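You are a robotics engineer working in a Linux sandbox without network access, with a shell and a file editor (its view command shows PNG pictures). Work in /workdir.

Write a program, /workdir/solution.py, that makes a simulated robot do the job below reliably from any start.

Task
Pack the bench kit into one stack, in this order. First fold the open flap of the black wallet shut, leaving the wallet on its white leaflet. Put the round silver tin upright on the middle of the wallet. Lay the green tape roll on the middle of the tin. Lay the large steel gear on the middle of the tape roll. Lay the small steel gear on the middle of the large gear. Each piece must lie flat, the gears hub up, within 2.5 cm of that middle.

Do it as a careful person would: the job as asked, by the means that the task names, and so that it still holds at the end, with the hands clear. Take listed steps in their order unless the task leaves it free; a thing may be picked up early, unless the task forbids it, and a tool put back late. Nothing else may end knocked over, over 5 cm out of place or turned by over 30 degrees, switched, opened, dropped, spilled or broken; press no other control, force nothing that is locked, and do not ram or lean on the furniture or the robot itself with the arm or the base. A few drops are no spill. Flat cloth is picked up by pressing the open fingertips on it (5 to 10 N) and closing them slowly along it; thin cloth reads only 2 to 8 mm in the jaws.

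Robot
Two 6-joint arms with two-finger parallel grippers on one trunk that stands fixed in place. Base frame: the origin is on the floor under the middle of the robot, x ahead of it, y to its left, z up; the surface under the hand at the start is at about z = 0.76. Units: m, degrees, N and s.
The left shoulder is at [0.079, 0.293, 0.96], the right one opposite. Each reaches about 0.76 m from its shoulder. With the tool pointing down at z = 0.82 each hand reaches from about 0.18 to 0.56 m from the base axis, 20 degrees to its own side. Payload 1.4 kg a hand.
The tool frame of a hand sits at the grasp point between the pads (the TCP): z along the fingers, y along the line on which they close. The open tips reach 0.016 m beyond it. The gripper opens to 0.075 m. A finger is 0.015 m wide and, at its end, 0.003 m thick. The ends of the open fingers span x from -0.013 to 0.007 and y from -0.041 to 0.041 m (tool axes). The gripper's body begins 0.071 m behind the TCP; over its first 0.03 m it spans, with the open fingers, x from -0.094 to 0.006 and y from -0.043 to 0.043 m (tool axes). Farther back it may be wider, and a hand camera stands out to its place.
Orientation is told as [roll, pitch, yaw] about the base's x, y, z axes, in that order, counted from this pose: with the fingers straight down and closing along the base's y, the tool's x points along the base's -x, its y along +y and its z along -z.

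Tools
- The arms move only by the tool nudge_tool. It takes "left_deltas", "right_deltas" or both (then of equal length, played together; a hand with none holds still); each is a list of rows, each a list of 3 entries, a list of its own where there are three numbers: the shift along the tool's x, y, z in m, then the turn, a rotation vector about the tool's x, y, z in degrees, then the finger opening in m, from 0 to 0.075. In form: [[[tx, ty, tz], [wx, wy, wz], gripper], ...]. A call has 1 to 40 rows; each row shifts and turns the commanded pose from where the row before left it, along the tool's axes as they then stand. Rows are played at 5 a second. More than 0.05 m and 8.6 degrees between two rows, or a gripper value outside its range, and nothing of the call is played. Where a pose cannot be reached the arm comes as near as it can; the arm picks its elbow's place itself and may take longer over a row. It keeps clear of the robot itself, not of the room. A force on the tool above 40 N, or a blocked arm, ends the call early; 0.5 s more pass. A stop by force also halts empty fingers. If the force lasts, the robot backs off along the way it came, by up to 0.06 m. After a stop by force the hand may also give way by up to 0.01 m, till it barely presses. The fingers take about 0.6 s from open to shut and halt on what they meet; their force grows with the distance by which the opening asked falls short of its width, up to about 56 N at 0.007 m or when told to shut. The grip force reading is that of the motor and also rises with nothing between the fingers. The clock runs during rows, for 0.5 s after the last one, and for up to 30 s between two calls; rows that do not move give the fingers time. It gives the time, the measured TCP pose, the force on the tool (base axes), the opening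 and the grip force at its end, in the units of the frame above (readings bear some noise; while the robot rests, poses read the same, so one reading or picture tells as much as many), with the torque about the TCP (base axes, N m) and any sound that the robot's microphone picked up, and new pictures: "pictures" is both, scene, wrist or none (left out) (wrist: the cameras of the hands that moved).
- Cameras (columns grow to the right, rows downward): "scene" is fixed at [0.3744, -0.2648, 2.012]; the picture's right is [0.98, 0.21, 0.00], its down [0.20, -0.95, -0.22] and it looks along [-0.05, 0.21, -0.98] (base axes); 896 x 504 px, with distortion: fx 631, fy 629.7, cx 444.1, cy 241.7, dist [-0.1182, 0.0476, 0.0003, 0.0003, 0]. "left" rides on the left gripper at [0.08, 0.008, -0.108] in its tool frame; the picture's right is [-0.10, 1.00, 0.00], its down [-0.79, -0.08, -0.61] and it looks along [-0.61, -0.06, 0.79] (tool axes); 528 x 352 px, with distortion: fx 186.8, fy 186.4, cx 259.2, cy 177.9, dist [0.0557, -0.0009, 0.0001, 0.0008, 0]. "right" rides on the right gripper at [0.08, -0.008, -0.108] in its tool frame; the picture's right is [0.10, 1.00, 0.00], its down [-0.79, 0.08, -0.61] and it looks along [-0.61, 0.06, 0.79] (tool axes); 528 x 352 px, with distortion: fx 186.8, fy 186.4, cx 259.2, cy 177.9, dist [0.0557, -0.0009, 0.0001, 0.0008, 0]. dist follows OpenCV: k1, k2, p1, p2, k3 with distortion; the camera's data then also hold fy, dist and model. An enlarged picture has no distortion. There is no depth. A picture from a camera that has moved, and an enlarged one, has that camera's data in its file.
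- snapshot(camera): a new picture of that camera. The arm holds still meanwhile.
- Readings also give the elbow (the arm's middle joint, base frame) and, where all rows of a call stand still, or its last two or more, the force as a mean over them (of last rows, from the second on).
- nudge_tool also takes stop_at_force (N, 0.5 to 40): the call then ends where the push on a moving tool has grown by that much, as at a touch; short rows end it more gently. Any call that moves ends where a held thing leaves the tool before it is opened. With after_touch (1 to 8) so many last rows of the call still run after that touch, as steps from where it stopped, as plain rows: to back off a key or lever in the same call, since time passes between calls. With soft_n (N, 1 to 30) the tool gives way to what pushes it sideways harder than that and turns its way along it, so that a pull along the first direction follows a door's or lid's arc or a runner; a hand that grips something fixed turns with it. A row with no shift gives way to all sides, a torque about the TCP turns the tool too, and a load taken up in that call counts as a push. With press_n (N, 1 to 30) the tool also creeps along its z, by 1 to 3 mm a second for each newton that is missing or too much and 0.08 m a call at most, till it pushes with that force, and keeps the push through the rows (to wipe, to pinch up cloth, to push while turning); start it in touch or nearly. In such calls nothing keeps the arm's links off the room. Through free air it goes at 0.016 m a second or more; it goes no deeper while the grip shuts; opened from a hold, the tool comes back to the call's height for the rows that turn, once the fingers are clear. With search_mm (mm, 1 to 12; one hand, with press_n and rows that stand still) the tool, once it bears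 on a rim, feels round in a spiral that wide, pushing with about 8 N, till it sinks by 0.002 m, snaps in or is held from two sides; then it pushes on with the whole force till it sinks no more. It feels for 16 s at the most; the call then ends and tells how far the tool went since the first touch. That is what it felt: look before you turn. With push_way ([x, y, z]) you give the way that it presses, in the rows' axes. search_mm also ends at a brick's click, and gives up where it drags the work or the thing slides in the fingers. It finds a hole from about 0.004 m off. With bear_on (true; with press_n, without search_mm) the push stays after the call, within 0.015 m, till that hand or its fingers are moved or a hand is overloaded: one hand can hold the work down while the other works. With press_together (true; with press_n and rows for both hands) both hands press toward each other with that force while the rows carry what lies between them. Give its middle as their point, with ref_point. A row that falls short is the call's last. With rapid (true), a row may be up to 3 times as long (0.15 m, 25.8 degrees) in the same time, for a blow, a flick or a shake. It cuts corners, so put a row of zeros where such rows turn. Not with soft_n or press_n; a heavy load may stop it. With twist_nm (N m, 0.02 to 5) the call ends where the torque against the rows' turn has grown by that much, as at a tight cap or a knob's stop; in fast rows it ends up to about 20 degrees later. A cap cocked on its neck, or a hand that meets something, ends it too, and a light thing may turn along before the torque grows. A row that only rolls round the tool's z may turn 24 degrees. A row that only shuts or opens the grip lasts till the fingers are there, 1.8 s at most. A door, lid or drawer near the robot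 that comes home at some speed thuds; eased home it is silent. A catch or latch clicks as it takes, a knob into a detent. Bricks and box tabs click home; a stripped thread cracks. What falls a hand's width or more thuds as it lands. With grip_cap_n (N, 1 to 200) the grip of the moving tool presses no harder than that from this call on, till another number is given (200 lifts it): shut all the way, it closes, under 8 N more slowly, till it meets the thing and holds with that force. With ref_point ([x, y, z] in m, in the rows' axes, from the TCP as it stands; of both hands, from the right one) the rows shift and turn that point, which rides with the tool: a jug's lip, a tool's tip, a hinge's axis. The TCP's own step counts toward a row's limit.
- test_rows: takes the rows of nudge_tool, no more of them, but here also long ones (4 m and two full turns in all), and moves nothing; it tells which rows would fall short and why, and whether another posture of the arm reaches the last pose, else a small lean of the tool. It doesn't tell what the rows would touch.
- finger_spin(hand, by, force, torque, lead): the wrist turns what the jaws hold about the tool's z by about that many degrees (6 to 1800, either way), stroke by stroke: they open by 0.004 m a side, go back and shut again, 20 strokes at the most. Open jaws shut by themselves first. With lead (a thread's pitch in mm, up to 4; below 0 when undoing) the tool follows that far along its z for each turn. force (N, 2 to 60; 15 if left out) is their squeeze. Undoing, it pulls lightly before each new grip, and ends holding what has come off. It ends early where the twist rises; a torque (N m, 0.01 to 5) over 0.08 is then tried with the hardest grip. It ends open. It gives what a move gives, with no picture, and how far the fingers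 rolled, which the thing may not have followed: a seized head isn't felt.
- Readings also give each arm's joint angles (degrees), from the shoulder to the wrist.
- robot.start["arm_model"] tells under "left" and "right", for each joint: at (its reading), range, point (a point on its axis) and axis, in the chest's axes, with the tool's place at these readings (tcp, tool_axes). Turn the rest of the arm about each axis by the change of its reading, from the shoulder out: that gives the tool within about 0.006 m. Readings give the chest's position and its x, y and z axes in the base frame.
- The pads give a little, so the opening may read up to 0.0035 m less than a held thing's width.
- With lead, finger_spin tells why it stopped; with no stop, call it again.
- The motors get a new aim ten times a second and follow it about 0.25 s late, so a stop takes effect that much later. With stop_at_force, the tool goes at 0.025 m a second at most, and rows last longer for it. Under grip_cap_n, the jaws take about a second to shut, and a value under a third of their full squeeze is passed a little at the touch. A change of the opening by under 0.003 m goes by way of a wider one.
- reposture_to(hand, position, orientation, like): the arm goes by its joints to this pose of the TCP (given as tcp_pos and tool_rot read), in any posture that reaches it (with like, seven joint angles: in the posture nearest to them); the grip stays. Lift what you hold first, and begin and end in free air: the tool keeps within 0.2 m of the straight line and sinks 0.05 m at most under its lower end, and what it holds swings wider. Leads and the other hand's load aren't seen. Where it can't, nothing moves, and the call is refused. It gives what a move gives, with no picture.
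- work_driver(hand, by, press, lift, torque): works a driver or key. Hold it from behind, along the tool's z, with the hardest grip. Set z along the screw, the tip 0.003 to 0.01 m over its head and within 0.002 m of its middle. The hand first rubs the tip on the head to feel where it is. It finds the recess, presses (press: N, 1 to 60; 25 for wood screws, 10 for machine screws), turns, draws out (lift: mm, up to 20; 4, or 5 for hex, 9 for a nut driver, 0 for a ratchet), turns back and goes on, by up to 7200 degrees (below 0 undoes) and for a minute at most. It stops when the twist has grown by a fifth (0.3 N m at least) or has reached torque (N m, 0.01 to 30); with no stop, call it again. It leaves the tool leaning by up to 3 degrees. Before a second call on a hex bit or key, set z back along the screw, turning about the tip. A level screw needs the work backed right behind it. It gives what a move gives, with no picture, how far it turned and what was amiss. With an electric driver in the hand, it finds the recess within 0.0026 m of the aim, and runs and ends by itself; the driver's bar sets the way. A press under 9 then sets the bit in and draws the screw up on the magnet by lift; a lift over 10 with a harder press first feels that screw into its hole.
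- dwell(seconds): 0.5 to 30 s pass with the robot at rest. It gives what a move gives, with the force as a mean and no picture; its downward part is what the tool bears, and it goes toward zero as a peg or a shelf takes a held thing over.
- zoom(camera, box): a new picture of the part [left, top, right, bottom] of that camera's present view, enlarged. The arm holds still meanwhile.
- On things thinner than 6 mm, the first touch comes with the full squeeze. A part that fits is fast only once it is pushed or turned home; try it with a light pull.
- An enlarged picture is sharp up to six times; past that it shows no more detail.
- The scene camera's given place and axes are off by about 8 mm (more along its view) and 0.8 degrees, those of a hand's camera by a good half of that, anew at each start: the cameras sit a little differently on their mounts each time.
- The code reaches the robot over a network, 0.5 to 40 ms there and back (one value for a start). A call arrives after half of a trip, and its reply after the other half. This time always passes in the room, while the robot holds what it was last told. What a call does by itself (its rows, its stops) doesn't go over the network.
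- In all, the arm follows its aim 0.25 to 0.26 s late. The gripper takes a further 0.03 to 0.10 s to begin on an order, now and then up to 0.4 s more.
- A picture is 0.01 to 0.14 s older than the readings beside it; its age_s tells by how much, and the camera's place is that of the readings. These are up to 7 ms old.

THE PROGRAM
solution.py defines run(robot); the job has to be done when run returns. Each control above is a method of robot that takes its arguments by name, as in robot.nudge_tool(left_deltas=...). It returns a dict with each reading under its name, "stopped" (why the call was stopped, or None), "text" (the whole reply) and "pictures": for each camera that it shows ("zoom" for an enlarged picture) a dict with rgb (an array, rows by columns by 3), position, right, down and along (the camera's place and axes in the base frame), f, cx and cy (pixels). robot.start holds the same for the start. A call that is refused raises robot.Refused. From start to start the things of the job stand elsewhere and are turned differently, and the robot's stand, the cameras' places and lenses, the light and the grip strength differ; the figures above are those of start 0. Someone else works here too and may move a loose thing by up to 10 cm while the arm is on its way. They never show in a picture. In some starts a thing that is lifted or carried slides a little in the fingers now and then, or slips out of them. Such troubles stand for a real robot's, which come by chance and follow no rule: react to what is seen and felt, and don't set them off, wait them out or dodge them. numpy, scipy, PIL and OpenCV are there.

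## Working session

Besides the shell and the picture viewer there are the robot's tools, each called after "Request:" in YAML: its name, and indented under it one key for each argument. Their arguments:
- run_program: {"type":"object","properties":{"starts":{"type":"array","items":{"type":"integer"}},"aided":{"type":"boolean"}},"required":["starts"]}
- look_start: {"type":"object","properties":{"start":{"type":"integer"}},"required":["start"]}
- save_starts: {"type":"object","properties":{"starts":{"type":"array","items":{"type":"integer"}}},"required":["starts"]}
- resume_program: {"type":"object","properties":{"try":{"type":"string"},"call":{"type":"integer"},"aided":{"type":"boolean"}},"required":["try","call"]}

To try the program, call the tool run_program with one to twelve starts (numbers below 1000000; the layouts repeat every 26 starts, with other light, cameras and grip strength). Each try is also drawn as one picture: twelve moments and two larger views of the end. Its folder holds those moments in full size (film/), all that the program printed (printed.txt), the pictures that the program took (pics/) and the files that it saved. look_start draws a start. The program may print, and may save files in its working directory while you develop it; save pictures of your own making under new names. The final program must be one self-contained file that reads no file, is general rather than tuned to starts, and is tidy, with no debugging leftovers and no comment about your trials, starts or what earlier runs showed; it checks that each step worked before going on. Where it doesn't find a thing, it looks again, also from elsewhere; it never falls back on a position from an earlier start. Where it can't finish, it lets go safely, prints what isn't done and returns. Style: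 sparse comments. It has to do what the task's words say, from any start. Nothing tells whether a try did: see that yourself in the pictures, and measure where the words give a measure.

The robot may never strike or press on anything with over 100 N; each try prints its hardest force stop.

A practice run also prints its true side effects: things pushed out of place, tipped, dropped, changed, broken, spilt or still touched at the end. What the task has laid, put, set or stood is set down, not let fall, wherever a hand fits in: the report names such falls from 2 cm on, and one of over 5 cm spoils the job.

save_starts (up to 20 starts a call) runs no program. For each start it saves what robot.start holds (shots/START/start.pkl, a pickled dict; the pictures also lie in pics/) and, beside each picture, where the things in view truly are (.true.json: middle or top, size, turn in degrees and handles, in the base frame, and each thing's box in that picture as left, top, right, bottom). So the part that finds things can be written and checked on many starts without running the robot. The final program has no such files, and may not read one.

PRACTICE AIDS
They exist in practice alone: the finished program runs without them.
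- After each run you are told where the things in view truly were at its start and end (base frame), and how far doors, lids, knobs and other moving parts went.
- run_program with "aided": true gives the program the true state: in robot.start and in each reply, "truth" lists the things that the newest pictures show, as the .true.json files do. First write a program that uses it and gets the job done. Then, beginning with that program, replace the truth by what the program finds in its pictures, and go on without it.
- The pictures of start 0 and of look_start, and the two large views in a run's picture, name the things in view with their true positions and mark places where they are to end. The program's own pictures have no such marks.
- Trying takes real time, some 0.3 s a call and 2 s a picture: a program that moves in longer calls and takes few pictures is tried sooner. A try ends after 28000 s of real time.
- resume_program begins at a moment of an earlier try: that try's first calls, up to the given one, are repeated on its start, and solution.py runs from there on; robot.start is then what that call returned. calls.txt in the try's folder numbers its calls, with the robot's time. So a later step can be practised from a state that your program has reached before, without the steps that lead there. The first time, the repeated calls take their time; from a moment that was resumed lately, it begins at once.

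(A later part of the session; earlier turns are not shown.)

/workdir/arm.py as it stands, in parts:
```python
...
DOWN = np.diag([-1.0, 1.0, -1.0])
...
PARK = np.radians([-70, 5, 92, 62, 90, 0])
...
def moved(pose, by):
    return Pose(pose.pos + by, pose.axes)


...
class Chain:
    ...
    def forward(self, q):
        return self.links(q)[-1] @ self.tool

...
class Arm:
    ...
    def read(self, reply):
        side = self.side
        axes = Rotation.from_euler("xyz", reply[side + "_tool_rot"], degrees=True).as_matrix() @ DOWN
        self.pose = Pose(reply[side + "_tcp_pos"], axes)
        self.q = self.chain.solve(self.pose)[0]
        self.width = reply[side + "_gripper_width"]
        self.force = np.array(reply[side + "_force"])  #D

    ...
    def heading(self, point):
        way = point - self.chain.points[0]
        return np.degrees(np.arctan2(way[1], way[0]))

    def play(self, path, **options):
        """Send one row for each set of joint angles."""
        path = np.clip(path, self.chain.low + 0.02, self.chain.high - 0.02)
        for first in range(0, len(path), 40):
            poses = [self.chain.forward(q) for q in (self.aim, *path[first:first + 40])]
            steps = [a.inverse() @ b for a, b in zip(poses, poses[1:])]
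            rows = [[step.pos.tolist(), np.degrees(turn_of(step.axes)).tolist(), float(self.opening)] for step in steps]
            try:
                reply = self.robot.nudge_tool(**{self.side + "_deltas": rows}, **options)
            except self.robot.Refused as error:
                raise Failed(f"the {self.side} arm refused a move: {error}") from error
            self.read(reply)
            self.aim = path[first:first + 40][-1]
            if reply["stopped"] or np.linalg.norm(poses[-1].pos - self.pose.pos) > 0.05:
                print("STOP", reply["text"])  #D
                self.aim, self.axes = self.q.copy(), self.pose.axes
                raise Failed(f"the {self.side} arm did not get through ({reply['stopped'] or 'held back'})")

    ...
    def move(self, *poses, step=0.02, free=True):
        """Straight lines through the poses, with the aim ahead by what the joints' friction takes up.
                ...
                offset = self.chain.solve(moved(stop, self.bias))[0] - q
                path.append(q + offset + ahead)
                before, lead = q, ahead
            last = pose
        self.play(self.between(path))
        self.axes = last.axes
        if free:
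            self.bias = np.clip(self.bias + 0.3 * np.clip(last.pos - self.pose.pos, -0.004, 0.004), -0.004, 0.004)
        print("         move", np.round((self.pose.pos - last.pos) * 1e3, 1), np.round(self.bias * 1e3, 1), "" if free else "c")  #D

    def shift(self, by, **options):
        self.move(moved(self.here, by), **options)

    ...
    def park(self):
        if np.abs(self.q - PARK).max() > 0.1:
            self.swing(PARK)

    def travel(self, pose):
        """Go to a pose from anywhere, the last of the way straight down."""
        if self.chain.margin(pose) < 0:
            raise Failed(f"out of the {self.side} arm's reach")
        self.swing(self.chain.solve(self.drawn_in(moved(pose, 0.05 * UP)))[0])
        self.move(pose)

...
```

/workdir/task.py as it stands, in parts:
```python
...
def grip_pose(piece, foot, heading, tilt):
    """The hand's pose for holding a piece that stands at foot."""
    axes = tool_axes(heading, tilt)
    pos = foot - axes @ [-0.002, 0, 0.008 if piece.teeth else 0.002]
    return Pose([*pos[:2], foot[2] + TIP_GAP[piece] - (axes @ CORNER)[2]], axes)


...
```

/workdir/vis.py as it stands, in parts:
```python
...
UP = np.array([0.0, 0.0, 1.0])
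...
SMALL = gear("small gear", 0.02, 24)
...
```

Request:
run_program:
  starts: [0,2,7,17]

```text
start 0: the program ran to its end; ended at 430 s after 287 calls; force stops 0; side effects: none; picture: runs/027_start0/film.png
truly, at the start (base frame, m): wallet flap middle [0.555, 0.08, 0.791], turned to 149.8 degrees (shut 0.0, open 175.0); grease tin middle [0.43, 0.15, 0.773], turned -90.0 degrees; wallet middle [0.545, -0.023, 0.767], turned 85.0 degrees; insulating tape middle [0.321, -0.056, 0.769], turned 116.0 degrees; grease tin lid middle [0.43, 0.15, 0.784], turned -90.0 degrees; large spur gear middle [0.478, -0.168, 0.768], turned -59.0 degrees; small spur gear middle [0.28, 0.112, 0.768], turned -52.0 degrees; tester power key middle [0.564, -0.25, 0.814], slid to -0.0 (shut 0.0, open 0.002); tester run key middle [0.564, -0.281, 0.814], slid to -0.0 (shut 0.0, open 0.002); motor lead middle [0.567, 0.206, 0.766]; five-way motor plug middle [0.562, 0.234, 0.764], turned -13.0 degrees; tester speed dial middle [0.595, -0.26, 0.821], turned to 0.0 degrees (shut 0.0, open 120.0); pinion middle [0.593, 0.171, 0.79], turned to -0.0 degrees (shut 0.0, open 360.0); tester ohm key middle [0.564, -0.312, 0.814], slid to -0.0 (shut 0.0, open 0.002); parts leaflet middle [0.529, -0.025, 0.762], its own corners [[0.593, -0.113, 0.76], [0.596, -0.102, 0.761], [0.443, -0.077, 0.763], [0.439, -0.087, 0.76]], 52% lying open; hollow-ended pulley middle [0.588, 0.249, 0.79], turned to 0.0 degrees (shut 0.0, open 360.0)
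truly, at the end (base frame, m): wallet flap middle [0.555, -0.022, 0.775], turned to -0.0 degrees (shut 0.0, open 175.0); grease tin middle [0.552, -0.029, 0.792], turned -113.0 degrees; wallet middle [0.555, -0.022, 0.765], turned 93.0 degrees; insulating tape middle [0.555, -0.027, 0.817], turned 102.0 degrees; grease tin lid middle [0.552, -0.029, 0.803], turned -113.0 degrees; large spur gear middle [0.554, -0.03, 0.834], turned -48.0 degrees; small spur gear middle [0.279, 0.109, 0.768], turned -53.0 degrees; parts leaflet middle [0.537, -0.017, 0.763], its own corners [[0.606, -0.089, 0.76], [0.616, -0.091, 0.761], [0.46, -0.087, 0.763], [0.451, -0.076, 0.76]], 46% lying open; motor lead middle [0.567, 0.206, 0.766]; five-way motor plug middle [0.562, 0.234, 0.764], turned -13.0 degrees; brass-pinion round stepper motor middle [0.592, 0.173, 0.771], turned -146.0 degrees; hollow-ended pulley middle [0.588, 0.249, 0.79], turned to 0.0 degrees (shut 0.0, open 360.0); ferrite-lead round stepper motor middle [0.59, 0.249, 0.77], turned -91.0 degrees; end-stop lever middle [0.639, 0.091, 0.777], turned to -0.0 degrees (shut 0.0, open 8.0); pinion middle [0.642, 0.159, 0.784], turned to -0.0 degrees (shut 0.0, open 360.0); black-faced round stepper motor middle [0.641, 0.162, 0.768], turned -160.0 degrees
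truly, parts that move: wallet flap turns from 0 (shut) to 175 (open) degrees: 149.8 at the start, -0 to 150.3 on the way, -0 at the end; tester power key slides from 0 (shut) to 2 (open) mm: -0 at the start, -0 to -0 on the way, -0 at the end; tester run key slides from 0 (shut) to 2 (open) mm: -0 at the start, -0 to -0 on the way, -0 at the end; tester speed dial turns from 0 (shut) to 120 (open) degrees: 0 at the start, 0 to 0 on the way, 0 at the end; pinion turns from 0 (shut) to 360 (open) degrees: -0 at the start, -0 to -0 on the way, -0 at the end; tester ohm key slides from 0 (shut) to 2 (open) mm: -0 at the start, -0 to -0 on the way, -0 at the end; hollow-ended pulley turns from 0 (shut) to 360 (open) degrees: 0 at the start, 0 to 0 on the way, 0 at the end; tester direction knob turns from 0 (shut) to 60 (open) degrees: 0 at the start, 0 to 0 on the way, 0 at the end

start 2: the program ran to its end; ended at 354 s after 202 calls; force stops 0; side effects: none; picture: runs/027_start2/film.png
truly, at the start (base frame, m): wallet flap middle [0.564, -0.1, 0.792], turned to 149.2 degrees (shut 0.0, open 175.0); grease tin middle [0.43, 0.15, 0.773], turned -90.0 degrees; wallet middle [0.51, -0.012, 0.767], turned -59.0 degrees; insulating tape middle [0.321, -0.054, 0.769], turned -143.0 degrees; grease tin lid middle [0.43, 0.15, 0.784], turned -90.0 degrees; large spur gear middle [0.392, -0.149, 0.768], turned 180.0 degrees; small spur gear middle [0.328, 0.146, 0.768], turned -103.0 degrees; measuring jug middle [0.39, -0.53, 0.858], turned -90.0 degrees; parts leaflet middle [0.521, -0.002, 0.762], its own corners [[0.417, 0.031, 0.76], [0.422, 0.021, 0.761], [0.559, 0.093, 0.763], [0.556, 0.103, 0.76]], 52% lying open; ultrasonic bath timer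 knob middle [0.545, -0.524, 0.792], turned to 0.0 degrees (shut 0.0, open 270.0); motor lead middle [0.567, 0.206, 0.766]; pinion middle [0.593, 0.171, 0.79], turned to -0.0 degrees (shut 0.0, open 360.0); five-way motor plug middle [0.562, 0.234, 0.764], turned -13.0 degrees; brass-pinion round stepper motor middle [0.592, 0.173, 0.771], turned -146.0 degrees; hollow-ended pulley middle [0.588, 0.249, 0.79], turned to 0.0 degrees (shut 0.0, open 360.0); ferrite-lead round stepper motor middle [0.59, 0.249, 0.77], turned -91.0 degrees
truly, at the end (base frame, m): wallet flap middle [0.51, -0.019, 0.775], turned to -0.0 degrees (shut 0.0, open 175.0); grease tin middle [0.506, -0.013, 0.792], turned -148.0 degrees; wallet middle [0.51, -0.02, 0.765], turned -62.0 degrees; insulating tape middle [0.508, -0.011, 0.817], turned -154.0 degrees; grease tin lid middle [0.506, -0.013, 0.803], turned -148.0 degrees; large spur gear middle [0.507, -0.01, 0.834], turned -160.0 degrees; small spur gear middle [0.288, 0.09, 0.768], turned -117.0 degrees; measuring jug middle [0.39, -0.53, 0.858], turned -90.0 degrees; parts leaflet middle [0.527, -0.016, 0.763], its own corners [[0.43, 0.013, 0.76], [0.426, 0.019, 0.761], [0.569, 0.08, 0.769], [0.573, 0.075, 0.76]], 46% lying open; motor lead middle [0.567, 0.206, 0.766]; five-way motor plug middle [0.562, 0.234, 0.764], turned -13.0 degrees; pinion middle [0.593, 0.171, 0.79], turned to -0.0 degrees (shut 0.0, open 360.0); brass-pinion round stepper motor middle [0.592, 0.173, 0.771], turned -146.0 degrees; hollow-ended pulley middle [0.588, 0.249, 0.79], turned to 0.0 degrees (shut 0.0, open 360.0); ferrite-lead round stepper motor middle [0.59, 0.249, 0.77], turned -91.0 degrees; pinion middle [0.642, 0.159, 0.784], turned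 to -0.0 degrees (shut 0.0, open 360.0)
truly, parts that move: wallet flap turns from 0 (shut) to 175 (open) degrees: 149.2 at the start, -0 to 149.2 on the way, -0 at the end; ultrasonic bath timer knob turns from 0 (shut) to 270 (open) degrees: 0 at the start, 0 to 0 on the way, 0 at the end; pinion turns from 0 (shut) to 360 (open) degrees: -0 at the start, -0 to -0 on the way, -0 at the end; hollow-ended pulley turns from 0 (shut) to 360 (open) degrees: 0 at the start, 0 to 0 on the way, 0 at the end; tester ohm key slides from 0 (shut) to 2 (open) mm: -0 at the start, -0 to -0 on the way, -0 at the end; tester run key slides from 0 (shut) to 2 (open) mm: -0 at the start, -0 to -0 on the way, -0 at the end; tester direction knob turns from 0 (shut) to 60 (open) degrees: 0 at the start, 0 to 0 on the way, 0 at the end; tester power key slides from 0 (shut) to 2 (open) mm: -0 at the start, -0 to -0 on the way, -0 at the end

start 7: the program ran to its end; ended at 319 s after 201 calls; force stops 0; side effects: none; picture: runs/027_start7/film.png
truly, at the start (base frame, m): wallet flap middle [0.645, 0.066, 0.791], turned to 150.5 degrees (shut 0.0, open 175.0); grease tin middle [0.48, 0.15, 0.773], turned -90.0 degrees; wallet middle [0.597, -0.027, 0.767], turned 62.0 degrees; insulating tape middle [0.477, -0.109, 0.769], turned -11.0 degrees; grease tin lid middle [0.48, 0.15, 0.784], turned -90.0 degrees; large spur gear middle [0.499, -0.194, 0.768], turned -104.0 degrees; small spur gear middle [0.457, 0.06, 0.768], turned 61.0 degrees; tester power key middle [0.614, -0.25, 0.814], slid to -0.0 (shut 0.0, open 0.002); tester run key middle [0.614, -0.281, 0.814], slid to -0.0 (shut 0.0, open 0.002); motor lead middle [0.617, 0.206, 0.766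]; five-way motor plug middle [0.612, 0.234, 0.764], turned -13.0 degrees; pinion middle [0.643, 0.171, 0.79], turned to -0.0 degrees (shut 0.0, open 360.0); tester ohm key middle [0.614, -0.312, 0.814], slid to -0.0 (shut 0.0, open 0.002); parts leaflet middle [0.582, -0.022, 0.762], its own corners [[0.607, -0.128, 0.76], [0.615, -0.118, 0.761], [0.482, -0.038, 0.763], [0.475, -0.045, 0.76]], 52% lying open; tester speed dial middle [0.645, -0.26, 0.821], turned to 0.0 degrees (shut 0.0, open 120.0); brass-pinion round stepper motor middle [0.642, 0.172, 0.771], turned -146.0 degrees
truly, at the end (base frame, m): wallet flap middle [0.604, -0.038, 0.775], turned to -0.0 degrees (shut 0.0, open 175.0); grease tin middle [0.6, -0.044, 0.792], turned -102.0 degrees; wallet middle [0.604, -0.038, 0.765], turned 67.0 degrees; insulating tape middle [0.598, -0.045, 0.817], turned -9.0 degrees; grease tin lid middle [0.6, -0.044, 0.803], turned -102.0 degrees; large spur gear middle [0.597, -0.046, 0.834], turned -92.0 degrees; small spur gear middle [0.594, -0.048, 0.85], turned 44.0 degrees; measuring jug middle [0.44, -0.53, 0.858], turned -90.0 degrees
truly, parts that move: wallet flap turns from 0 (shut) to 175 (open) degrees: 150.5 at the start, -0 to 152.5 on the way, -0 at the end; tester power key slides from 0 (shut) to 2 (open) mm: -0 at the start, -0 to -0 on the way, -0 at the end; tester run key slides from 0 (shut) to 2 (open) mm: -0 at the start, -0 to -0 on the way, -0 at the end; pinion turns from 0 (shut) to 360 (open) degrees: -0 at the start, -0 to -0 on the way, -0 at the end; tester ohm key slides from 0 (shut) to 2 (open) mm: -0 at the start, -0 to -0 on the way, -0 at the end; tester speed dial turns from 0 (shut) to 120 (open) degrees: 0 at the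 start, 0 to 0 on the way, 0 at the end; tester direction knob turns from 0 (shut) to 60 (open) degrees: 0 at the start, 0 to 0 on the way, 0 at the end; pinion turns from 0 (shut) to 360 (open) degrees: -0 at the start, -0 to -0 on the way, -0 at the end

start 17: the program ran to its end; ended at 321 s after 190 calls; force stops 0; side effects: none; picture: runs/027_start17/film.png
truly, at the start (base frame, m): wallet flap middle [0.704, 0.08, 0.792], turned to 149.2 degrees (shut 0.0, open 175.0); grease tin middle [0.48, 0.2, 0.773], turned -90.0 degrees; wallet middle [0.601, 0.08, 0.767], turned 0.0 degrees; insulating tape middle [0.424, -0.013, 0.769], turned -135.0 degrees; grease tin lid middle [0.48, 0.2, 0.784], turned -90.0 degrees; large spur gear middle [0.465, -0.206, 0.768], turned -170.0 degrees; small spur gear middle [0.49, 0.076, 0.768], turned 28.0 degrees; parts leaflet middle [0.598, 0.095, 0.762], its own corners [[0.515, 0.024, 0.76], [0.527, 0.022, 0.761], [0.538, 0.177, 0.763], [0.528, 0.18, 0.76]], 52% lying open; motor lead middle [0.617, 0.256, 0.766]; pinion middle [0.643, 0.221, 0.79], turned to -0.0 degrees (shut 0.0, open 360.0); five-way motor plug middle [0.612, 0.284, 0.764], turned -13.0 degrees; brass-pinion round stepper motor middle [0.642, 0.223, 0.771], turned -146.0 degrees; tester power key middle [0.614, -0.2, 0.814], slid to -0.0 (shut 0.0, open 0.002); hollow-ended pulley middle [0.638, 0.299, 0.79], turned to 0.0 degrees (shut 0.0, open 360.0); tester run key middle [0.614, -0.231, 0.814], slid to -0.0 (shut 0.0, open 0.002); ferrite-lead round stepper motor middle [0.64, 0.299, 0.77], turned -91.0 degrees
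truly, at the end (base frame, m): wallet flap middle [0.611, 0.072, 0.775], turned to -0.0 degrees (shut 0.0, open 175.0); grease tin middle [0.602, 0.073, 0.792], turned -100.0 degrees; wallet middle [0.611, 0.072, 0.765], turned 6.0 degrees; insulating tape middle [0.606, 0.072, 0.817], turned -114.0 degrees; grease tin lid middle [0.602, 0.073, 0.803], turned -100.0 degrees; large spur gear middle [0.605, 0.074, 0.834], turned -175.0 degrees; small spur gear middle [0.604, 0.076, 0.85], turned 32.0 degrees; measuring jug middle [0.44, -0.48, 0.858], turned -90.0 degrees
truly, parts that move: wallet flap turns from 0 (shut) to 175 (open) degrees: 149.2 at the start, -0 to 149.2 on the way, -0 at the end; pinion turns from 0 (shut) to 360 (open) degrees: -0 at the start, -0 to 0.6 on the way, -0 at the end; tester power key slides from 0 (shut) to 2 (open) mm: -0 at the start, -0 to -0 on the way, -0 at the end; hollow-ended pulley turns from 0 (shut) to 360 (open) degrees: 0 at the start, 0 to 0 on the way, 0 at the end; tester run key slides from 0 (shut) to 2 (open) mm: -0 at the start, -0 to -0 on the way, -0 at the end; tester ohm key slides from 0 (shut) to 2 (open) mm: -0 at the start, -0 to -0 on the way, -0 at the end; tester speed dial turns from 0 (shut) to 120 (open) degrees: 0 at the start, 0 to 0 on the way, 0 at the end; tester direction knob turns from 0 (shut) to 60 (open) degrees: 0 at the start, 0 to 0 on the way, 0 at the end
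```

```bash
cd /workdir; for s in 0 2; do echo == $s; awk '/stacked\? large gear 0.[6-9]/{p=1} p' runs/027_start$s/log.txt | grep -v " move " | cut -c1-130 | head -44; done
```

```text
== 0
stacked? large gear 0.867 [-1.2 -4.  46.7]
      on green tape roll 0.856 [-0.9 -2.  16.9]
found small gear [0.29  0.121 0.76 ] 0.601
PLAN small gear right 30.0 30 30
see small gear 0.749 off [-11.1  -6.    2.9] lean [1.2 1. ]
see small gear 0.836 off [-3.1  1.2  0.6] lean [1.1 1.3]
      lower 9.0(1.0) 1.0(1.0) [ 0.8 -0.7]
at grip [ 0.8 -0.7  1. ] [ 0.4 -0.1  1.6]
gripped 38.4
see small gear 0.705 off [1. 0. 1.] lean [-0.615  0.861]
see large gear 0.751 off [-10.1  -5.3   1.1] lean [ 1.4 -0.4]
place 0 miss [ -7.4  -6.  -43. ] tip [ 2.  -1.3]
see small gear 0.811 off [-0.645 -0.239  0.369] lean [0.9 1.4]
see large gear 0.789 off [ 0.223 -0.035 -0.468] lean [1.7 0.2]
place 1 miss [ 4.7  1.3 -4.8] tip [ 0.8 -1.2]
see small gear 0.794 off [-0.097 -0.151  0.234] lean [1.5 0.2]
see large gear 0.763 off [ 0.192 -0.3    0.762] lean [1.7 0.4]
place 2 miss [-0.6 -1.  -7.3] tip [0.235 0.22 ]
see small gear 0.799 off [ 0.1  0.1 -1. ] lean [1.4 0.1]
see large gear 0.772 off [ 0.4  1.  -1.9] lean [1.7 0.1]
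place 3 miss [ 0.1 -0.6 -9. ] tip [0.317 0.011]
see small gear 0.795 off [-0.118  0.273  0.707] lean [1.5 0.1]
see large gear 0.765 off [-0.5 -0.8  2. ] lean [1.8 0.2]
place 4 miss [-0.2 -0.6 -3.6] tip [0.256 0.078]
see small gear 0.805 off [ 0.375 -0.048 -0.144] lean [1.2 0.6]
see large gear 0.781 off [ 0.22   0.012 -0.36 ] lean [1.7 0.3]
place 5 miss [ 1.5  0.4 -4.7] tip [ 0.49  -0.306]
see small gear 0.788 off [-0.112  0.004 -0.09 ] lean [1.5 0.1]
see large gear 0.749 off [-0.138  0.103  0.104] lean [1.8 0.2]
place 6 miss [-1.1  0.1 -6.4] tip [0.254 0.107]
see small gear 0.799 off [0.028 0.062 0.357] lean [1.4 0.3]
see large gear 0.751 off [-1.3  2.2  0.1] lean [1.8 0.3]
place 7 miss [-0.3  0.8 -6.4] tip [0.437 0.08 ]
see small gear 0.782 off [ 0.043 -0.096  0.069] lean [ 1.5 -0. ]
see large gear 0.759 off [-0.256  0.193  0.032] lean [1.8 0.3]
place 8 miss [-1.4 -0.5 -7. ] tip [0.321 0.354]
see small gear 0.801 off [ 0.045 -0.356  0.09 ] lean [ 1.4 -0. ]
see large gear 0.761 off [ 0.111 -0.215  0.3  ] lean [1.7 0.5]
place 9 miss [-0.3 -2.1 -6.9] tip [0.247 0.473]
see small gear 0.791 off [ 0.004  0.175 -0.309] lean [1.6 0. ]
see large gear 0.763 off [ 1.5 -1.6 -0.3] lean [1.7 0.3]
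place 10 miss [-0.2 -2.3 -8.3] tip [0.16  0.264]
see small gear 0.794 off [-0.489 -0.109 -0.097] lean [1.4 0.1]
see large gear 0.758 off [-0.1 -1.1 -0.3] lean [1.8 0.3]
== 2
stacked? large gear 0.706 [-3.8  8.4 45.8]
      on green tape roll 0.918 [-2.4 -0.2 21.2]
found small gear [0.323 0.138 0.76 ] 0.626
PLAN small gear left 0.0 24 24
see small gear 0.767 off [ 9.9 11.1 -0.7] lean [ 1.7 -0.9]
   poor 0.0
see small gear 0.178 off [-13.3  -0.6   3.3] lean [-12.9   0.9]
FAILED the small gear has moved
scene wallet 0.77 [ 0.529 -0.073  0.771] yaw -62.4 angle 0.0
stacked? small gear 0.468 [-10.5   1.   62.3]
stacked? large gear 0.706 [-3.8  8.4 45.8]
      on green tape roll 0.923 [-2.4 -0.3 21.3]
found small gear [0.283 0.083 0.759] 0.572
PLAN small gear left 30.0 24 24
see small gear 0.754 off [10.7  9.6  1. ] lean [ 1.2 -1.1]
see small gear 0.819 off [-1.1  0.7  0.4] lean [ 1.5 -0.9]
      stall 22.5(14.5) [0.9 0.1]
at grip [ 0.9  0.1 22.5] [-0.1 -1.1  2.5]
gripped 0.0
FAILED the small gear is not properly in the fingers
scene wallet 0.767 [ 0.529 -0.073  0.771] yaw -62.4 angle 0.0
stacked? small gear 0.453 [-10.4   1.   62.3]
stacked? large gear 0.699 [-3.8  8.4 45.8]
      on green tape roll 0.92 [-2.4 -0.3 21.3]
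found small gear [0.283 0.083 0.76 ] 0.582
PLAN small gear left 30.0 24 24
see small gear 0.782 off [10.6 10.   0.7] lean [ 1.2 -1.1]
see small gear 0.836 off [-1.8 -0.6  0.7] lean [ 1.5 -0.9]
      stall 35.1(11.0) 31.5(0.4) 23.8(12.3) [0.1 1.6]
at grip [ 0.1  1.6 23.8] [-0.1  1.2  1.3]
gripped 0.0
FAILED the small gear is not properly in the fingers
Traceback (most recent call last):
  File "/workdir/task.py", line 335, in stack
    Carry(self.eyes, piece, self.eyes.find(piece) if stray is None else stray, seat).run()
    ~~~~~~~~~~~~~~~~~~~~~~~~~~~~~~~~~~~~~~~~~~~~~~~~~~~~~~~~~~~~~~~~~~~~~~~~~~~~~~~~~~~~^^
  File "/workdir/task.py", line 159, in run
    self.pick()
    ~~~~~~~~~^^
  File "/workdir/task.py", line 209, in pick
    self.check_grip()
    ~~~~~~~~~~~~~~~^^
  File "/workdir/task.py", line 214, in check_grip
    raise Failed(f"the {self.piece.name} is not properly in the fingers")
```

```bash
cd /workdir && for s in 7 17; do echo == $s; grep -E "^place|FAILED|stacked|stall|pinned|pressed|PLAN|poor" runs/027_start$s/log.txt | cut -c1-100; done
```

```text
== 7
      stall 11.6(-2.8) 4.1(4.1) 3.8(3.7) 3.5(3.7) [1.7 1.4]
pinned [2.1 1.7 3.6] [3.  0.6 3.7]
      stall 6.8(-1.2) 5.6(5.6) 5.4(3.8) [ 3.2 -1.8]
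pressed [ 3.2 -1.8  5.4] [ 2.  -1.   3.5]
stacked? silver tin 0.363 [  8.9 -25.2  -0. ]
PLAN silver tin left 0.0 45 45
place 0 miss [ 21.9 -15.8 -44.1] tip [ 2.7 -1.5]
place 1 miss [ 0.9 -0.9 -8.2] tip [-1.3 -2.6]
place 2 miss [-3.7  5.2 -0.7] tip [-1.8 -1.6]
place 3 miss [ 4.  -2.5 -4.9] tip [ 0.808 -0.905]
place 4 miss [  0.4  -1.4 -13.8] tip [ 1.1 -0.4]
place 5 miss [-1.3 -0.5 -1.3] tip [ 0.696 -0.788]
stacked? green tape roll 0.322 [ 1.8 -4.5 27.9]
stacked? silver tin 0.999 [-3.9 -3.1 -0.8]
PLAN green tape roll right 0.0 33 33
place 0 miss [  5.5  12.7 -50.3] tip [ 0.5 -2.9]
place 1 miss [ 2.5  3.5 -7.5] tip [ 1.7 -2.2]
place 2 miss [2.9 1.6 0.9] tip [ 1.7 -2.5]
stacked? large gear 0.235 [ 21.6 -19.5  46.7]
stacked? green tape roll 0.935 [-5.3 -5.2 30.3]
PLAN large gear right 0.0 33 33
      stall 7.6(-0.4) 2.5(2.5) 2.7(2.7) 2.5(2.5) 2.3(2.3) [-0.1 -0.9]
   poor 0.58
place 0 miss [  6.6  17.9 -45.2] tip [-0.2 -2.4]
place 1 miss [ 6.3  2.4 -2.1] tip [ 0.9 -1.9]
place 2 miss [ 2.1  0.2 -8. ] tip [ 0.3 -1.1]
place 3 miss [ 1.   0.6 -0.3] tip [ 0.184 -0.704]
stacked? small gear 0.508 [-5.4 -7.2 62.6]
stacked? large gear 0.9 [-6.7 -5.2 46.4]
PLAN small gear right 0.0 36 36
place 0 miss [  7.8  16.6 -43.9] tip [-0.586 -0.679]
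place 1 miss [ 4.3  3.4 -3.3] tip [ 1.  -2.1]
place 2 miss [  1.6  -0.8 -11.7] tip [ 0.6 -1.3]
place 3 miss [ 3.4  0.2 -0.2] tip [ 0.6 -1. ]
place 4 miss [ 4.1  0.9 -7.1] tip [ 0.8 -1.5]
place 5 miss [ 1.5  0.9 -1.7] tip [ 0.716 -0.93 ]
stacked? small gear 0.866 [-9.1 -6.6 62.7]
The wallet is shut and all four pieces are stacked on it.
== 17
      stall 16.2(-1.0) 5.8(-2.2) 4.7(4.7) 4.6(3.9) 4.2(3.6) [2.9 3. ]
pinned [3.1 2.8 3.9] [-0.5  0.4  3.7]
      stall 10.5(10.5) [3.5 0.5]
      stall 8.8(8.8) 8.6(3.8) [ 7.7 -1.1]
pressed [ 7.7 -1.1  8.6] [-4.2  2.   5.5]
stacked? silver tin 0.412 [-24.4 -17.5  -0.2]
PLAN silver tin left 0.0 36 36
place 0 miss [ -7.    3.1 -44.6] tip [ 0.8 -3.3]
place 1 miss [ 7.5 -3.2 -5.4] tip [-0.1 -2. ]
place 2 miss [ -2.6   0.9 -13.3] tip [ 0.078 -0.291]
place 3 miss [ 0.8 -0.7 -4.2] tip [-0.177 -0.604]
stacked? green tape roll 0.349 [-7.6 -6.8 27.7]
stacked? silver tin 0.882 [-9.4  3.4  0.4]
PLAN green tape roll left 0.0 36 36
place 0 miss [ -4.9   4.8 -49.3] tip [ 0.7 -2.3]
place 1 miss [ -0.8  -2.  -10.7] tip [-0.4 -2.7]
place 2 miss [ 1.8 -3.5  0.5] tip [-0.6 -3.4]
stacked? large gear 0.0 [ 0.   0.  46.7]
stacked? green tape roll 0.957 [-9.7  3.8 30.5]
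PLAN large gear right 30.0 48 50
place 0 miss [ 14.1  28.8 -48.8] tip [-0.5  2.6]
place 1 miss [ 5.   3.2 -0.9] tip [ 0.126 -0.017]
   poor 0.495
   poor 0.464
place 2 miss [  38.5   43.4 -107.2] tip [-1.6  5.2]
place 3 miss [  5.3   0.1 -18.9] tip [-0.765 -0.327]
place 4 miss [-0.  -1.  -0.1] tip [-0.451  0.186]
stacked? small gear 0.491 [-4.9 -0.5 62.4]
stacked? large gear 0.875 [-5.3  2.7 46.6]
PLAN small gear left 0.0 39 39
place 0 miss [ -1.4   3.3 -45.2] tip [ 2.1 -1.9]
place 1 miss [ 2.2 -3.8 -9.9] tip [-0.185 -0.815]
   poor 0.479
place 2 miss [ -4.2   7.6 -51.5] tip [ 2.1 -1.1]
place 3 miss [  2.   -3.1 -11. ] tip [-0.1 -1.1]
place 4 miss [-0.3 -1.1 -1.5] tip [-0.199 -0.833]
stacked? small gear 0.853 [-6.9  4.8 62.6]
The wallet is shut and all four pieces are stacked on it.
```

```bash
cd /workdir && awk '/stacked\? large gear 0.[6-9]/{p=1} p' runs/027_start0/log.txt | grep -E "move|place|FAIL" | cut -c1-100 | head -32; echo; awk '/stacked\? large gear 0.[6-9]/{p=1} p' runs/027_start2/log.txt | grep -E "move|stall|FAIL|PLAN" | cut -c1-100 | head -24; echo; grep -E "move|place|PLAN" runs/027_start7/log.txt | tail -62 | head -44
```

```text
         move [0.8 0.2 3.3] [2.6 1.9 1.8] 
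         move [-0.5 -0.5  2.2] [2.7 2.  1.2] 
         move [ 0.2 -1.  -0.2] [2.6 2.4 1.2] 
         move [-0.4  0.6  1. ] [2.8 2.2 0.9] 
         move [ 0.8 -0.7  1. ] [2.8 2.2 0.9] c
         move [ 0.2 -2.1 -1. ] [2.7 2.8 1.2] 
         move [-0.6  1.2 -5.7] [2.9 2.4 2.4] 
place 0 miss [ -7.4  -6.  -43. ] tip [ 2.  -1.3]
         move [-3.  -1.  -8.8] [3.8 2.7 3.6] 
place 1 miss [ 4.7  1.3 -4.8] tip [ 0.8 -1.2]
         move [0.5 0.7 5.7] [3.8 2.7 3.6] c
place 2 miss [-0.6 -1.  -7.3] tip [0.235 0.22 ]
         move [0.2 1.5 6. ] [3.8 2.7 3.6] c
place 3 miss [ 0.1 -0.6 -9. ] tip [0.317 0.011]
         move [-0.1 -0.5  2.9] [3.8 2.7 3.6] c
place 4 miss [-0.2 -0.6 -3.6] tip [0.256 0.078]
         move [-1.5 -0.2  2.6] [3.8 2.7 3.6] c
place 5 miss [ 1.5  0.4 -4.7] tip [ 0.49  -0.306]
         move [ 0.9 -0.1  4.5] [3.8 2.7 3.6] c
place 6 miss [-1.1  0.1 -6.4] tip [0.254 0.107]
         move [-0.9  1.4  4.1] [3.8 2.7 3.6] c
place 7 miss [-0.3  0.8 -6.4] tip [0.437 0.08 ]
         move [1.  0.7 4.9] [3.8 2.7 3.6] c
place 8 miss [-1.4 -0.5 -7. ] tip [0.321 0.354]
         move [0.5 2.3 5.1] [3.8 2.7 3.6] c
place 9 miss [-0.3 -2.1 -6.9] tip [0.247 0.473]
         move [1.5 0.5 6.4] [3.8 2.7 3.6] c
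place 10 miss [-0.2 -2.3 -8.3] tip [0.16  0.264]
         move [0.9 1.3 6.4] [3.8 2.7 3.6] c
place 11 miss [-0.4 -2.3 -8.6] tip [0.401 0.186]
         move [0.7 1.8 6.6] [3.8 2.7 3.6] c
         move [-0.5  1.5  3.7] [3.9 2.3 2.5] 

PLAN small gear left 0.0 24 24
         move [-0.6 -0.9  3. ] [ 2.7 -3.   1.6] 
         move [-0.1  0.9  2.3] [ 2.7 -3.3  0.9] 
FAILED the small gear has moved
PLAN small gear left 30.0 24 24
         move [-0.6 -0.2  1.7] [ 2.9 -3.2  0.4] 
         move [-0.2  0.9  1.1] [ 2.9 -3.5  0.1] 
         move [ 0.9  0.1 14.5] [ 2.6 -3.5 -1.1] 
      stall 22.5(14.5) [0.9 0.1]
         move [ 2.6  0.3 13.8] [ 2.6 -3.5 -1.1] c
FAILED the small gear is not properly in the fingers
PLAN small gear left 30.0 24 24
         move [ 0.9  0.8 15.2] [ 2.4 -3.7 -2.3] 
         move [ 2.   1.7 12.9] [ 1.8 -4.  -3.5] 
         move [ 1.4  0.6 12.1] [ 1.4 -4.  -4. ] 
         move [-1.7  3.8  8.7] [ 1.9 -4.  -4. ] 
         move [ 0.7  1.3 11. ] [ 1.7 -4.  -4. ] 
         move [ 0.1  1.6 12.3] [ 1.6 -4.  -4. ] 
      stall 35.1(11.0) 31.5(0.4) 23.8(12.3) [0.1 1.6]
         move [ 1.1  0.4 12. ] [ 1.6 -4.  -4. ] c
FAILED the small gear is not properly in the fingers
    if FAILS[0]>=LIMIT[0]: raise KeyError('too many failures')

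place 4 miss [  0.4  -1.4 -13.8] tip [ 1.1 -0.4]
         move [-0.3 -1.  -0.9] [ 3.7 -2.3  4. ] c
place 5 miss [-1.3 -0.5 -1.3] tip [ 0.696 -0.788]
         move [ 3.6 -3.4  4.7] [ 3.7 -2.3  4. ] c
         move [ 5.3 -1.   8.7] [ 2.5 -2.   2.8] 
PLAN green tape roll right 0.0 33 33
         move [-1.  -0.4 -1.6] [2.2 0.6 2.9] 
         move [ 0.8  0.9 -1. ] [1.9 0.3 3.2] 
         move [-0.7  1.   0.4] [ 2.1 -0.   3. ] 
         move [-0.1 -0.9  0.2] [2.2 0.3 3. ] 
         move [-1.3  0.5  0.4] [2.2 0.3 3. ] c
         move [-0.4 -0.9 -0.1] [2.3 0.5 3. ] 
         move [-1.2  0.7 -3.2] [2.7 0.3 4. ] 
place 0 miss [  5.5  12.7 -50.3] tip [ 0.5 -2.9]
         move [-3.5  0.3 -2.6] [3.7 0.3 4. ] 
place 1 miss [ 2.5  3.5 -7.5] tip [ 1.7 -2.2]
         move [-2.5 -0.2 -3. ] [3.7 0.3 4. ] c
place 2 miss [2.9 1.6 0.9] tip [ 1.7 -2.5]
         move [0.9 1.1 2.1] [3.7 0.3 4. ] c
         move [2.6 0.8 5.2] [ 2.9 -0.   2.8] 
PLAN large gear right 0.0 33 33
         move [0.5 0.1 1.4] [ 2.8 -0.   2.4] 
         move [-0.4  1.3 -0.7] [ 2.9 -0.4  2.6] 
         move [0.9 1.4 1.2] [ 2.6 -0.8  2.2] 
         move [-0.5 -1.1 -0.4] [ 2.8 -0.5  2.4] 
         move [-0.4  0.6  2.5] [ 2.8 -0.5  2.4] c
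         move [-0.  -1.1  2.7] [ 2.8 -0.5  2.4] c
         move [-2.6 -0.9 -4. ] [ 3.6 -0.3  3.6] 
         move [-4.1 -1.3 -8. ] [4.  0.1 4. ] 
place 0 miss [  6.6  17.9 -45.2] tip [-0.2 -2.4]
         move [ -4.5  -1.5 -10. ] [4.  0.6 4. ] 
place 1 miss [ 6.3  2.4 -2.1] tip [ 0.9 -1.9]
         move [-1.1 -0.8 -5.1] [4.  0.8 4. ] 
place 2 miss [ 2.1  0.2 -8. ] tip [ 0.3 -1.1]
         move [-0.7 -1.  -0.8] [4.  0.8 4. ] c
place 3 miss [ 1.   0.6 -0.3] tip [ 0.184 -0.704]
         move [3.4 1.2 3.6] [4.  0.8 4. ] c
         move [4.5 5.2 5.9] [ 2.8 -0.4  2.8] 
PLAN small gear right 0.0 36 36
         move [-3.4  1.4 -1.5] [ 3.8 -0.8  3.2] 
         move [-2.   1.2 -0. ] [ 4.  -1.1  3.2] 
         move [-0.4 -0.5  0.3] [ 4.  -1.   3.1] 
         move [-0.1 -0.2  0.3] [ 4.  -0.9  3.1] 
         move [ 1.  -1.5 -0.9] [ 3.7 -0.5  3.3] 
```

```bash
cd /workdir && python3 - <<'E'
s=open('arm.py').read()
s=s.replace('''            self.read(reply)
            self.aim = path[first:first + 40][-1]
''','''            self.read(reply)
            self.aim = path[first:first + 40][-1]
            odd = [l for l in reply["text"].splitlines() if not l.startswith(("left_", "right_", "time", "chest")) and "allow a turn" not in l]  #D
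            if odd: print("         TEXT", *odd)  #D
''')
s=s.replace('''np.round(self.bias * 1e3, 1), "" if free else "c")  #D''','''np.round(self.bias * 1e3, 1), "" if free else "c", "lag", np.round(np.degrees(self.aim - self.q)[:4], 2), "lead", np.round(np.degrees(lead)[:4], 2), "room %.0f" % room)  #D''')
open('arm.py','w').write(s)
E
cat > solution.py <<'E'
import sys; sys.path.insert(0,'/workdir')
from task import *
def run(robot):
    sys.stdout=open('log.txt','w')
    arms=[Arm(robot,'left'),Arm(robot,'right')]
    a,b=arms; b.park(); a.park()
    foot=np.array([.293,.093,.785])
    for turned in (30,0):
        g=grip_pose(SMALL,foot,a.heading(foot)+turned,24)
        log('turned',turned)
        a.travel(moved(g,.06*UP)); a.move(moved(g,.02*UP)); a.move(g); a.move(moved(g,.03*UP))
    a.park()
    seat=np.array([.555,-.03,.845])
    g=grip_pose(SMALL,seat,b.heading(seat),30)
    def steps():
        b.travel(moved(g,.05*UP)); b.move(moved(g,.03*UP),moved(g,.013*UP),step=.01)
        for i in range(5): b.shift(-.003*UP,step=.005,free=False)
    steps()
    b.park()
    p=b.chain.forward(PARK)
    r=robot.reposture_to(hand='right',position=p.pos.tolist(),orientation=Rotation.from_matrix(p.axes@DOWN).as_euler('xyz',degrees=True).tolist())
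    print(r['text']); b.read(r); b.bias*=0; log('lag',np.degrees(b.aim-b.q))
    steps()
    print(robot.test_rows(right_deltas=[[[0,0,0.001],[0,0,0],0.07]])['text'])
    print(robot.test_rows(right_deltas=[[[0,0,0.4],[0,0,0],0.07]])['text'])
    sys.stdout.close(); sys.stdout=sys.__stdout__
E
```

```text
(no output)
```

Request:
run_program:
  starts: [0]

```text
start 0: the program ran to its end; ended at 69 s after 33 calls; force stops 0; side effects: none; picture: runs/028_start0/film.png
truly, at the start (base frame, m): wallet flap middle [0.555, 0.08, 0.791], turned to 149.8 degrees (shut 0.0, open 175.0); grease tin middle [0.43, 0.15, 0.773], turned -90.0 degrees; wallet middle [0.545, -0.023, 0.767], turned 85.0 degrees; insulating tape middle [0.321, -0.056, 0.769], turned 116.0 degrees; grease tin lid middle [0.43, 0.15, 0.784], turned -90.0 degrees; large spur gear middle [0.478, -0.168, 0.768], turned -59.0 degrees; small spur gear middle [0.28, 0.112, 0.768], turned -52.0 degrees; tester power key middle [0.564, -0.25, 0.814], slid to -0.0 (shut 0.0, open 0.002); tester run key middle [0.564, -0.281, 0.814], slid to -0.0 (shut 0.0, open 0.002); motor lead middle [0.567, 0.206, 0.766]; five-way motor plug middle [0.562, 0.234, 0.764], turned -13.0 degrees; tester speed dial middle [0.595, -0.26, 0.821], turned to 0.0 degrees (shut 0.0, open 120.0); pinion middle [0.593, 0.171, 0.79], turned to -0.0 degrees (shut 0.0, open 360.0); tester ohm key middle [0.564, -0.312, 0.814], slid to -0.0 (shut 0.0, open 0.002); parts leaflet middle [0.529, -0.025, 0.762], its own corners [[0.593, -0.113, 0.76], [0.596, -0.102, 0.761], [0.443, -0.077, 0.763], [0.439, -0.087, 0.76]], 52% lying open; hollow-ended pulley middle [0.588, 0.249, 0.79], turned to 0.0 degrees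 (shut 0.0, open 360.0)
truly, at the end (base frame, m): wallet flap middle [0.555, 0.08, 0.791], turned to 149.8 degrees (shut 0.0, open 175.0); grease tin middle [0.43, 0.15, 0.773], turned -90.0 degrees; wallet middle [0.545, -0.023, 0.767], turned 85.0 degrees; insulating tape middle [0.321, -0.056, 0.769], turned 116.0 degrees; grease tin lid middle [0.43, 0.15, 0.784], turned -90.0 degrees; large spur gear middle [0.478, -0.168, 0.768], turned -59.0 degrees; small spur gear middle [0.28, 0.112, 0.768], turned -52.0 degrees; parts leaflet middle [0.529, -0.025, 0.762], its own corners [[0.593, -0.113, 0.76], [0.596, -0.102, 0.761], [0.443, -0.077, 0.763], [0.439, -0.087, 0.76]], 52% lying open; thin guide rod middle [0.697, 0.039, 0.764], turned -91.0 degrees; end-stop block middle [0.654, 0.104, 0.773], turned -90.0 degrees; thin guide rod middle [0.706, 0.035, 0.764], turned -91.0 degrees; thick guide rod middle [0.677, 0.09, 0.765], turned -91.0 degrees; thick guide rod middle [0.688, 0.083, 0.765], turned -91.0 degrees; pinion middle [0.593, 0.171, 0.79], turned to -0.0 degrees (shut 0.0, open 360.0); tester power key middle [0.564, -0.25, 0.814], slid to -0.0 (shut 0.0, open 0.002); limit switch middle [0.72, 0.068, 0.763], turned -96.0 degrees
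truly, parts that move: wallet flap turns from 0 (shut) to 175 (open) degrees: 149.8 at the start, 149.8 to 149.8 on the way, 149.8 at the end; tester power key slides from 0 (shut) to 2 (open) mm: -0 at the start, -0 to -0 on the way, -0 at the end; tester run key slides from 0 (shut) to 2 (open) mm: -0 at the start, -0 to -0 on the way, -0 at the end; tester speed dial turns from 0 (shut) to 120 (open) degrees: 0 at the start, 0 to 0 on the way, 0 at the end; pinion turns from 0 (shut) to 360 (open) degrees: -0 at the start, -0 to -0 on the way, -0 at the end; tester ohm key slides from 0 (shut) to 2 (open) mm: -0 at the start, -0 to -0 on the way, -0 at the end; hollow-ended pulley turns from 0 (shut) to 360 (open) degrees: 0 at the start, 0 to 0 on the way, 0 at the end; ultrasonic bath power button slides from 0 (shut) to 2 (open) mm: -0 at the start, -0 to -0 on the way, -0 at the end
```

```bash
cd /workdir && grep -vE "^(left_|right_|chest)" runs/028_start0/log.txt | cut -c1-330
```

```text
turned 30
         move [-0.9  0.8  0.4] [ 0.3 -0.2 -0.1]  lag [-0.2   0.75  0.23 -0.43] lead [-0.2   0.53  0.34 -0.2 ] room 46
         move [0.1 1.2 0.7] [ 0.3 -0.6 -0.3]  lag [ 0.    0.8   0.28 -0.53] lead [-0.18  0.53  0.34 -0.2 ] room 41
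         move [-0.5 -0.   1.2] [ 0.4 -0.6 -0.7]  lag [ 0.18  0.84  0.48 -0.89] lead [ 0.2   0.53  0.34 -0.2 ] room 40
         move [1.3 0.4 0.6] [ 0.  -0.7 -0.9]  lag [ 0.07 -0.24 -0.36  0.1 ] lead [-0.2  -0.53 -0.34  0.2 ] room 43
turned 0
         move [-1.8  1.1  1.2] [ 0.6 -1.  -1.2]  lag [-0.24  1.39 -0.05 -0.58] lead [-0.2   0.52  0.34 -0.2 ] room 44
         move [-0.7  0.7  1. ] [ 0.8 -1.2 -1.5]  lag [-0.13  1.3   0.07 -0.71] lead [-0.2   0.52  0.34 -0.2 ] room 39
         move [-1.2  1.1 -0.1] [ 1.1 -1.6 -1.5]  lag [-0.12  1.35 -0.27 -0.42] lead [-0.19  0.52  0.34 -0.2 ] room 37
         move [0.1 0.6 1. ] [ 1.1 -1.8 -1.8]  lag [ 0.03  0.52 -0.9   0.02] lead [-0.2  -0.52 -0.34  0.2 ] room 40
         move [ 0.2  1.  -3.3] [-0.1 -0.3  1. ]  lag [-0.23  0.34  0.87 -0.38] lead [-0.2   0.99  0.34 -0.2 ] room 17
         move [-2.6 -1.3 -5.6] [0.7 0.1 2.2]  lag [-0.24  0.66 -0.3  -0.03] lead [-0.2   0.99  0.34 -0.2 ] room 26
         move [-0.4 -0.8  1.1] [0.7 0.1 2.2] c lag [-0.23 -0.95  0.14 -0.33] lead [-0.2  -0.98  0.34 -0.2 ] room 30
         move [-0.5 -0.3  1.9] [0.7 0.1 2.2] c lag [-0.23 -0.86  0.11 -0.3 ] lead [-0.2  -0.98  0.34 -0.2 ] room 31
         move [0.4 0.3 2.9] [0.7 0.1 2.2] c lag [-0.24 -1.02  0.61 -0.53] lead [-0.2  -0.98  0.34 -0.2 ] room 31
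         move [0. 0. 3.] [0.7 0.1 2.2] c lag [-0.23 -0.83  0.36 -0.43] lead [-0.2  -0.94  0.34 -0.2 ] room 31
         move [-0.7  0.   1.1] [0.7 0.1 2.2] c lag [-0.26 -0.57 -0.26  0.09] lead [-0.2  -0.79  0.34 -0.2 ] room 31
time: 55.8
lag [-0.311  0.072 -0.099  0.236 -0.231 -0.093]
         move [-2.1  0.  -5.2] [ 0.6 -0.   1.2]  lag [-0.32  1.15 -0.99  0.57] lead [-0.2   0.99  0.34 -0.2 ] room 17
         move [-2.2 -0.3 -4.2] [1.3 0.1 2.4]  lag [-0.33  0.8  -0.31 -0.06] lead [-0.2   0.99  0.34 -0.2 ] room 26
         move [0.1 0.5 0.4] [1.3 0.1 2.4] c lag [-0.28 -1.27  0.53 -0.51] lead [-0.2  -0.99  0.34 -0.2 ] room 29
         move [0.1 0.4 4. ] [1.3 0.1 2.4] c lag [-0.08 -0.79  0.38 -0.54] lead [ 0.02 -0.99  0.34 -0.2 ] room 29
         move [-0.2  0.3  3. ] [1.3 0.1 2.4] c lag [-0.26 -0.65  0.04 -0.26] lead [-0.16 -0.91  0.34 -0.2 ] room 29
         move [ 0.7 -0.6  2.9] [1.3 0.1 2.4] c lag [-0.17 -0.51 -0.03 -0.1 ] lead [-0.19 -0.78  0.34 -0.2 ] room 29
         move [-0.5 -0.1  2.6] [1.3 0.1 2.4] c lag [-0.25  0.68 -0.04 -0.29] lead [-0.2   0.41  0.34 -0.2 ] room 29
every row is in reach
right hand would fall short: row 1 (row 1: the arm is stretched; short by 0.279 m and 0.0 degrees; no clear posture reaches the last pose from here)
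```

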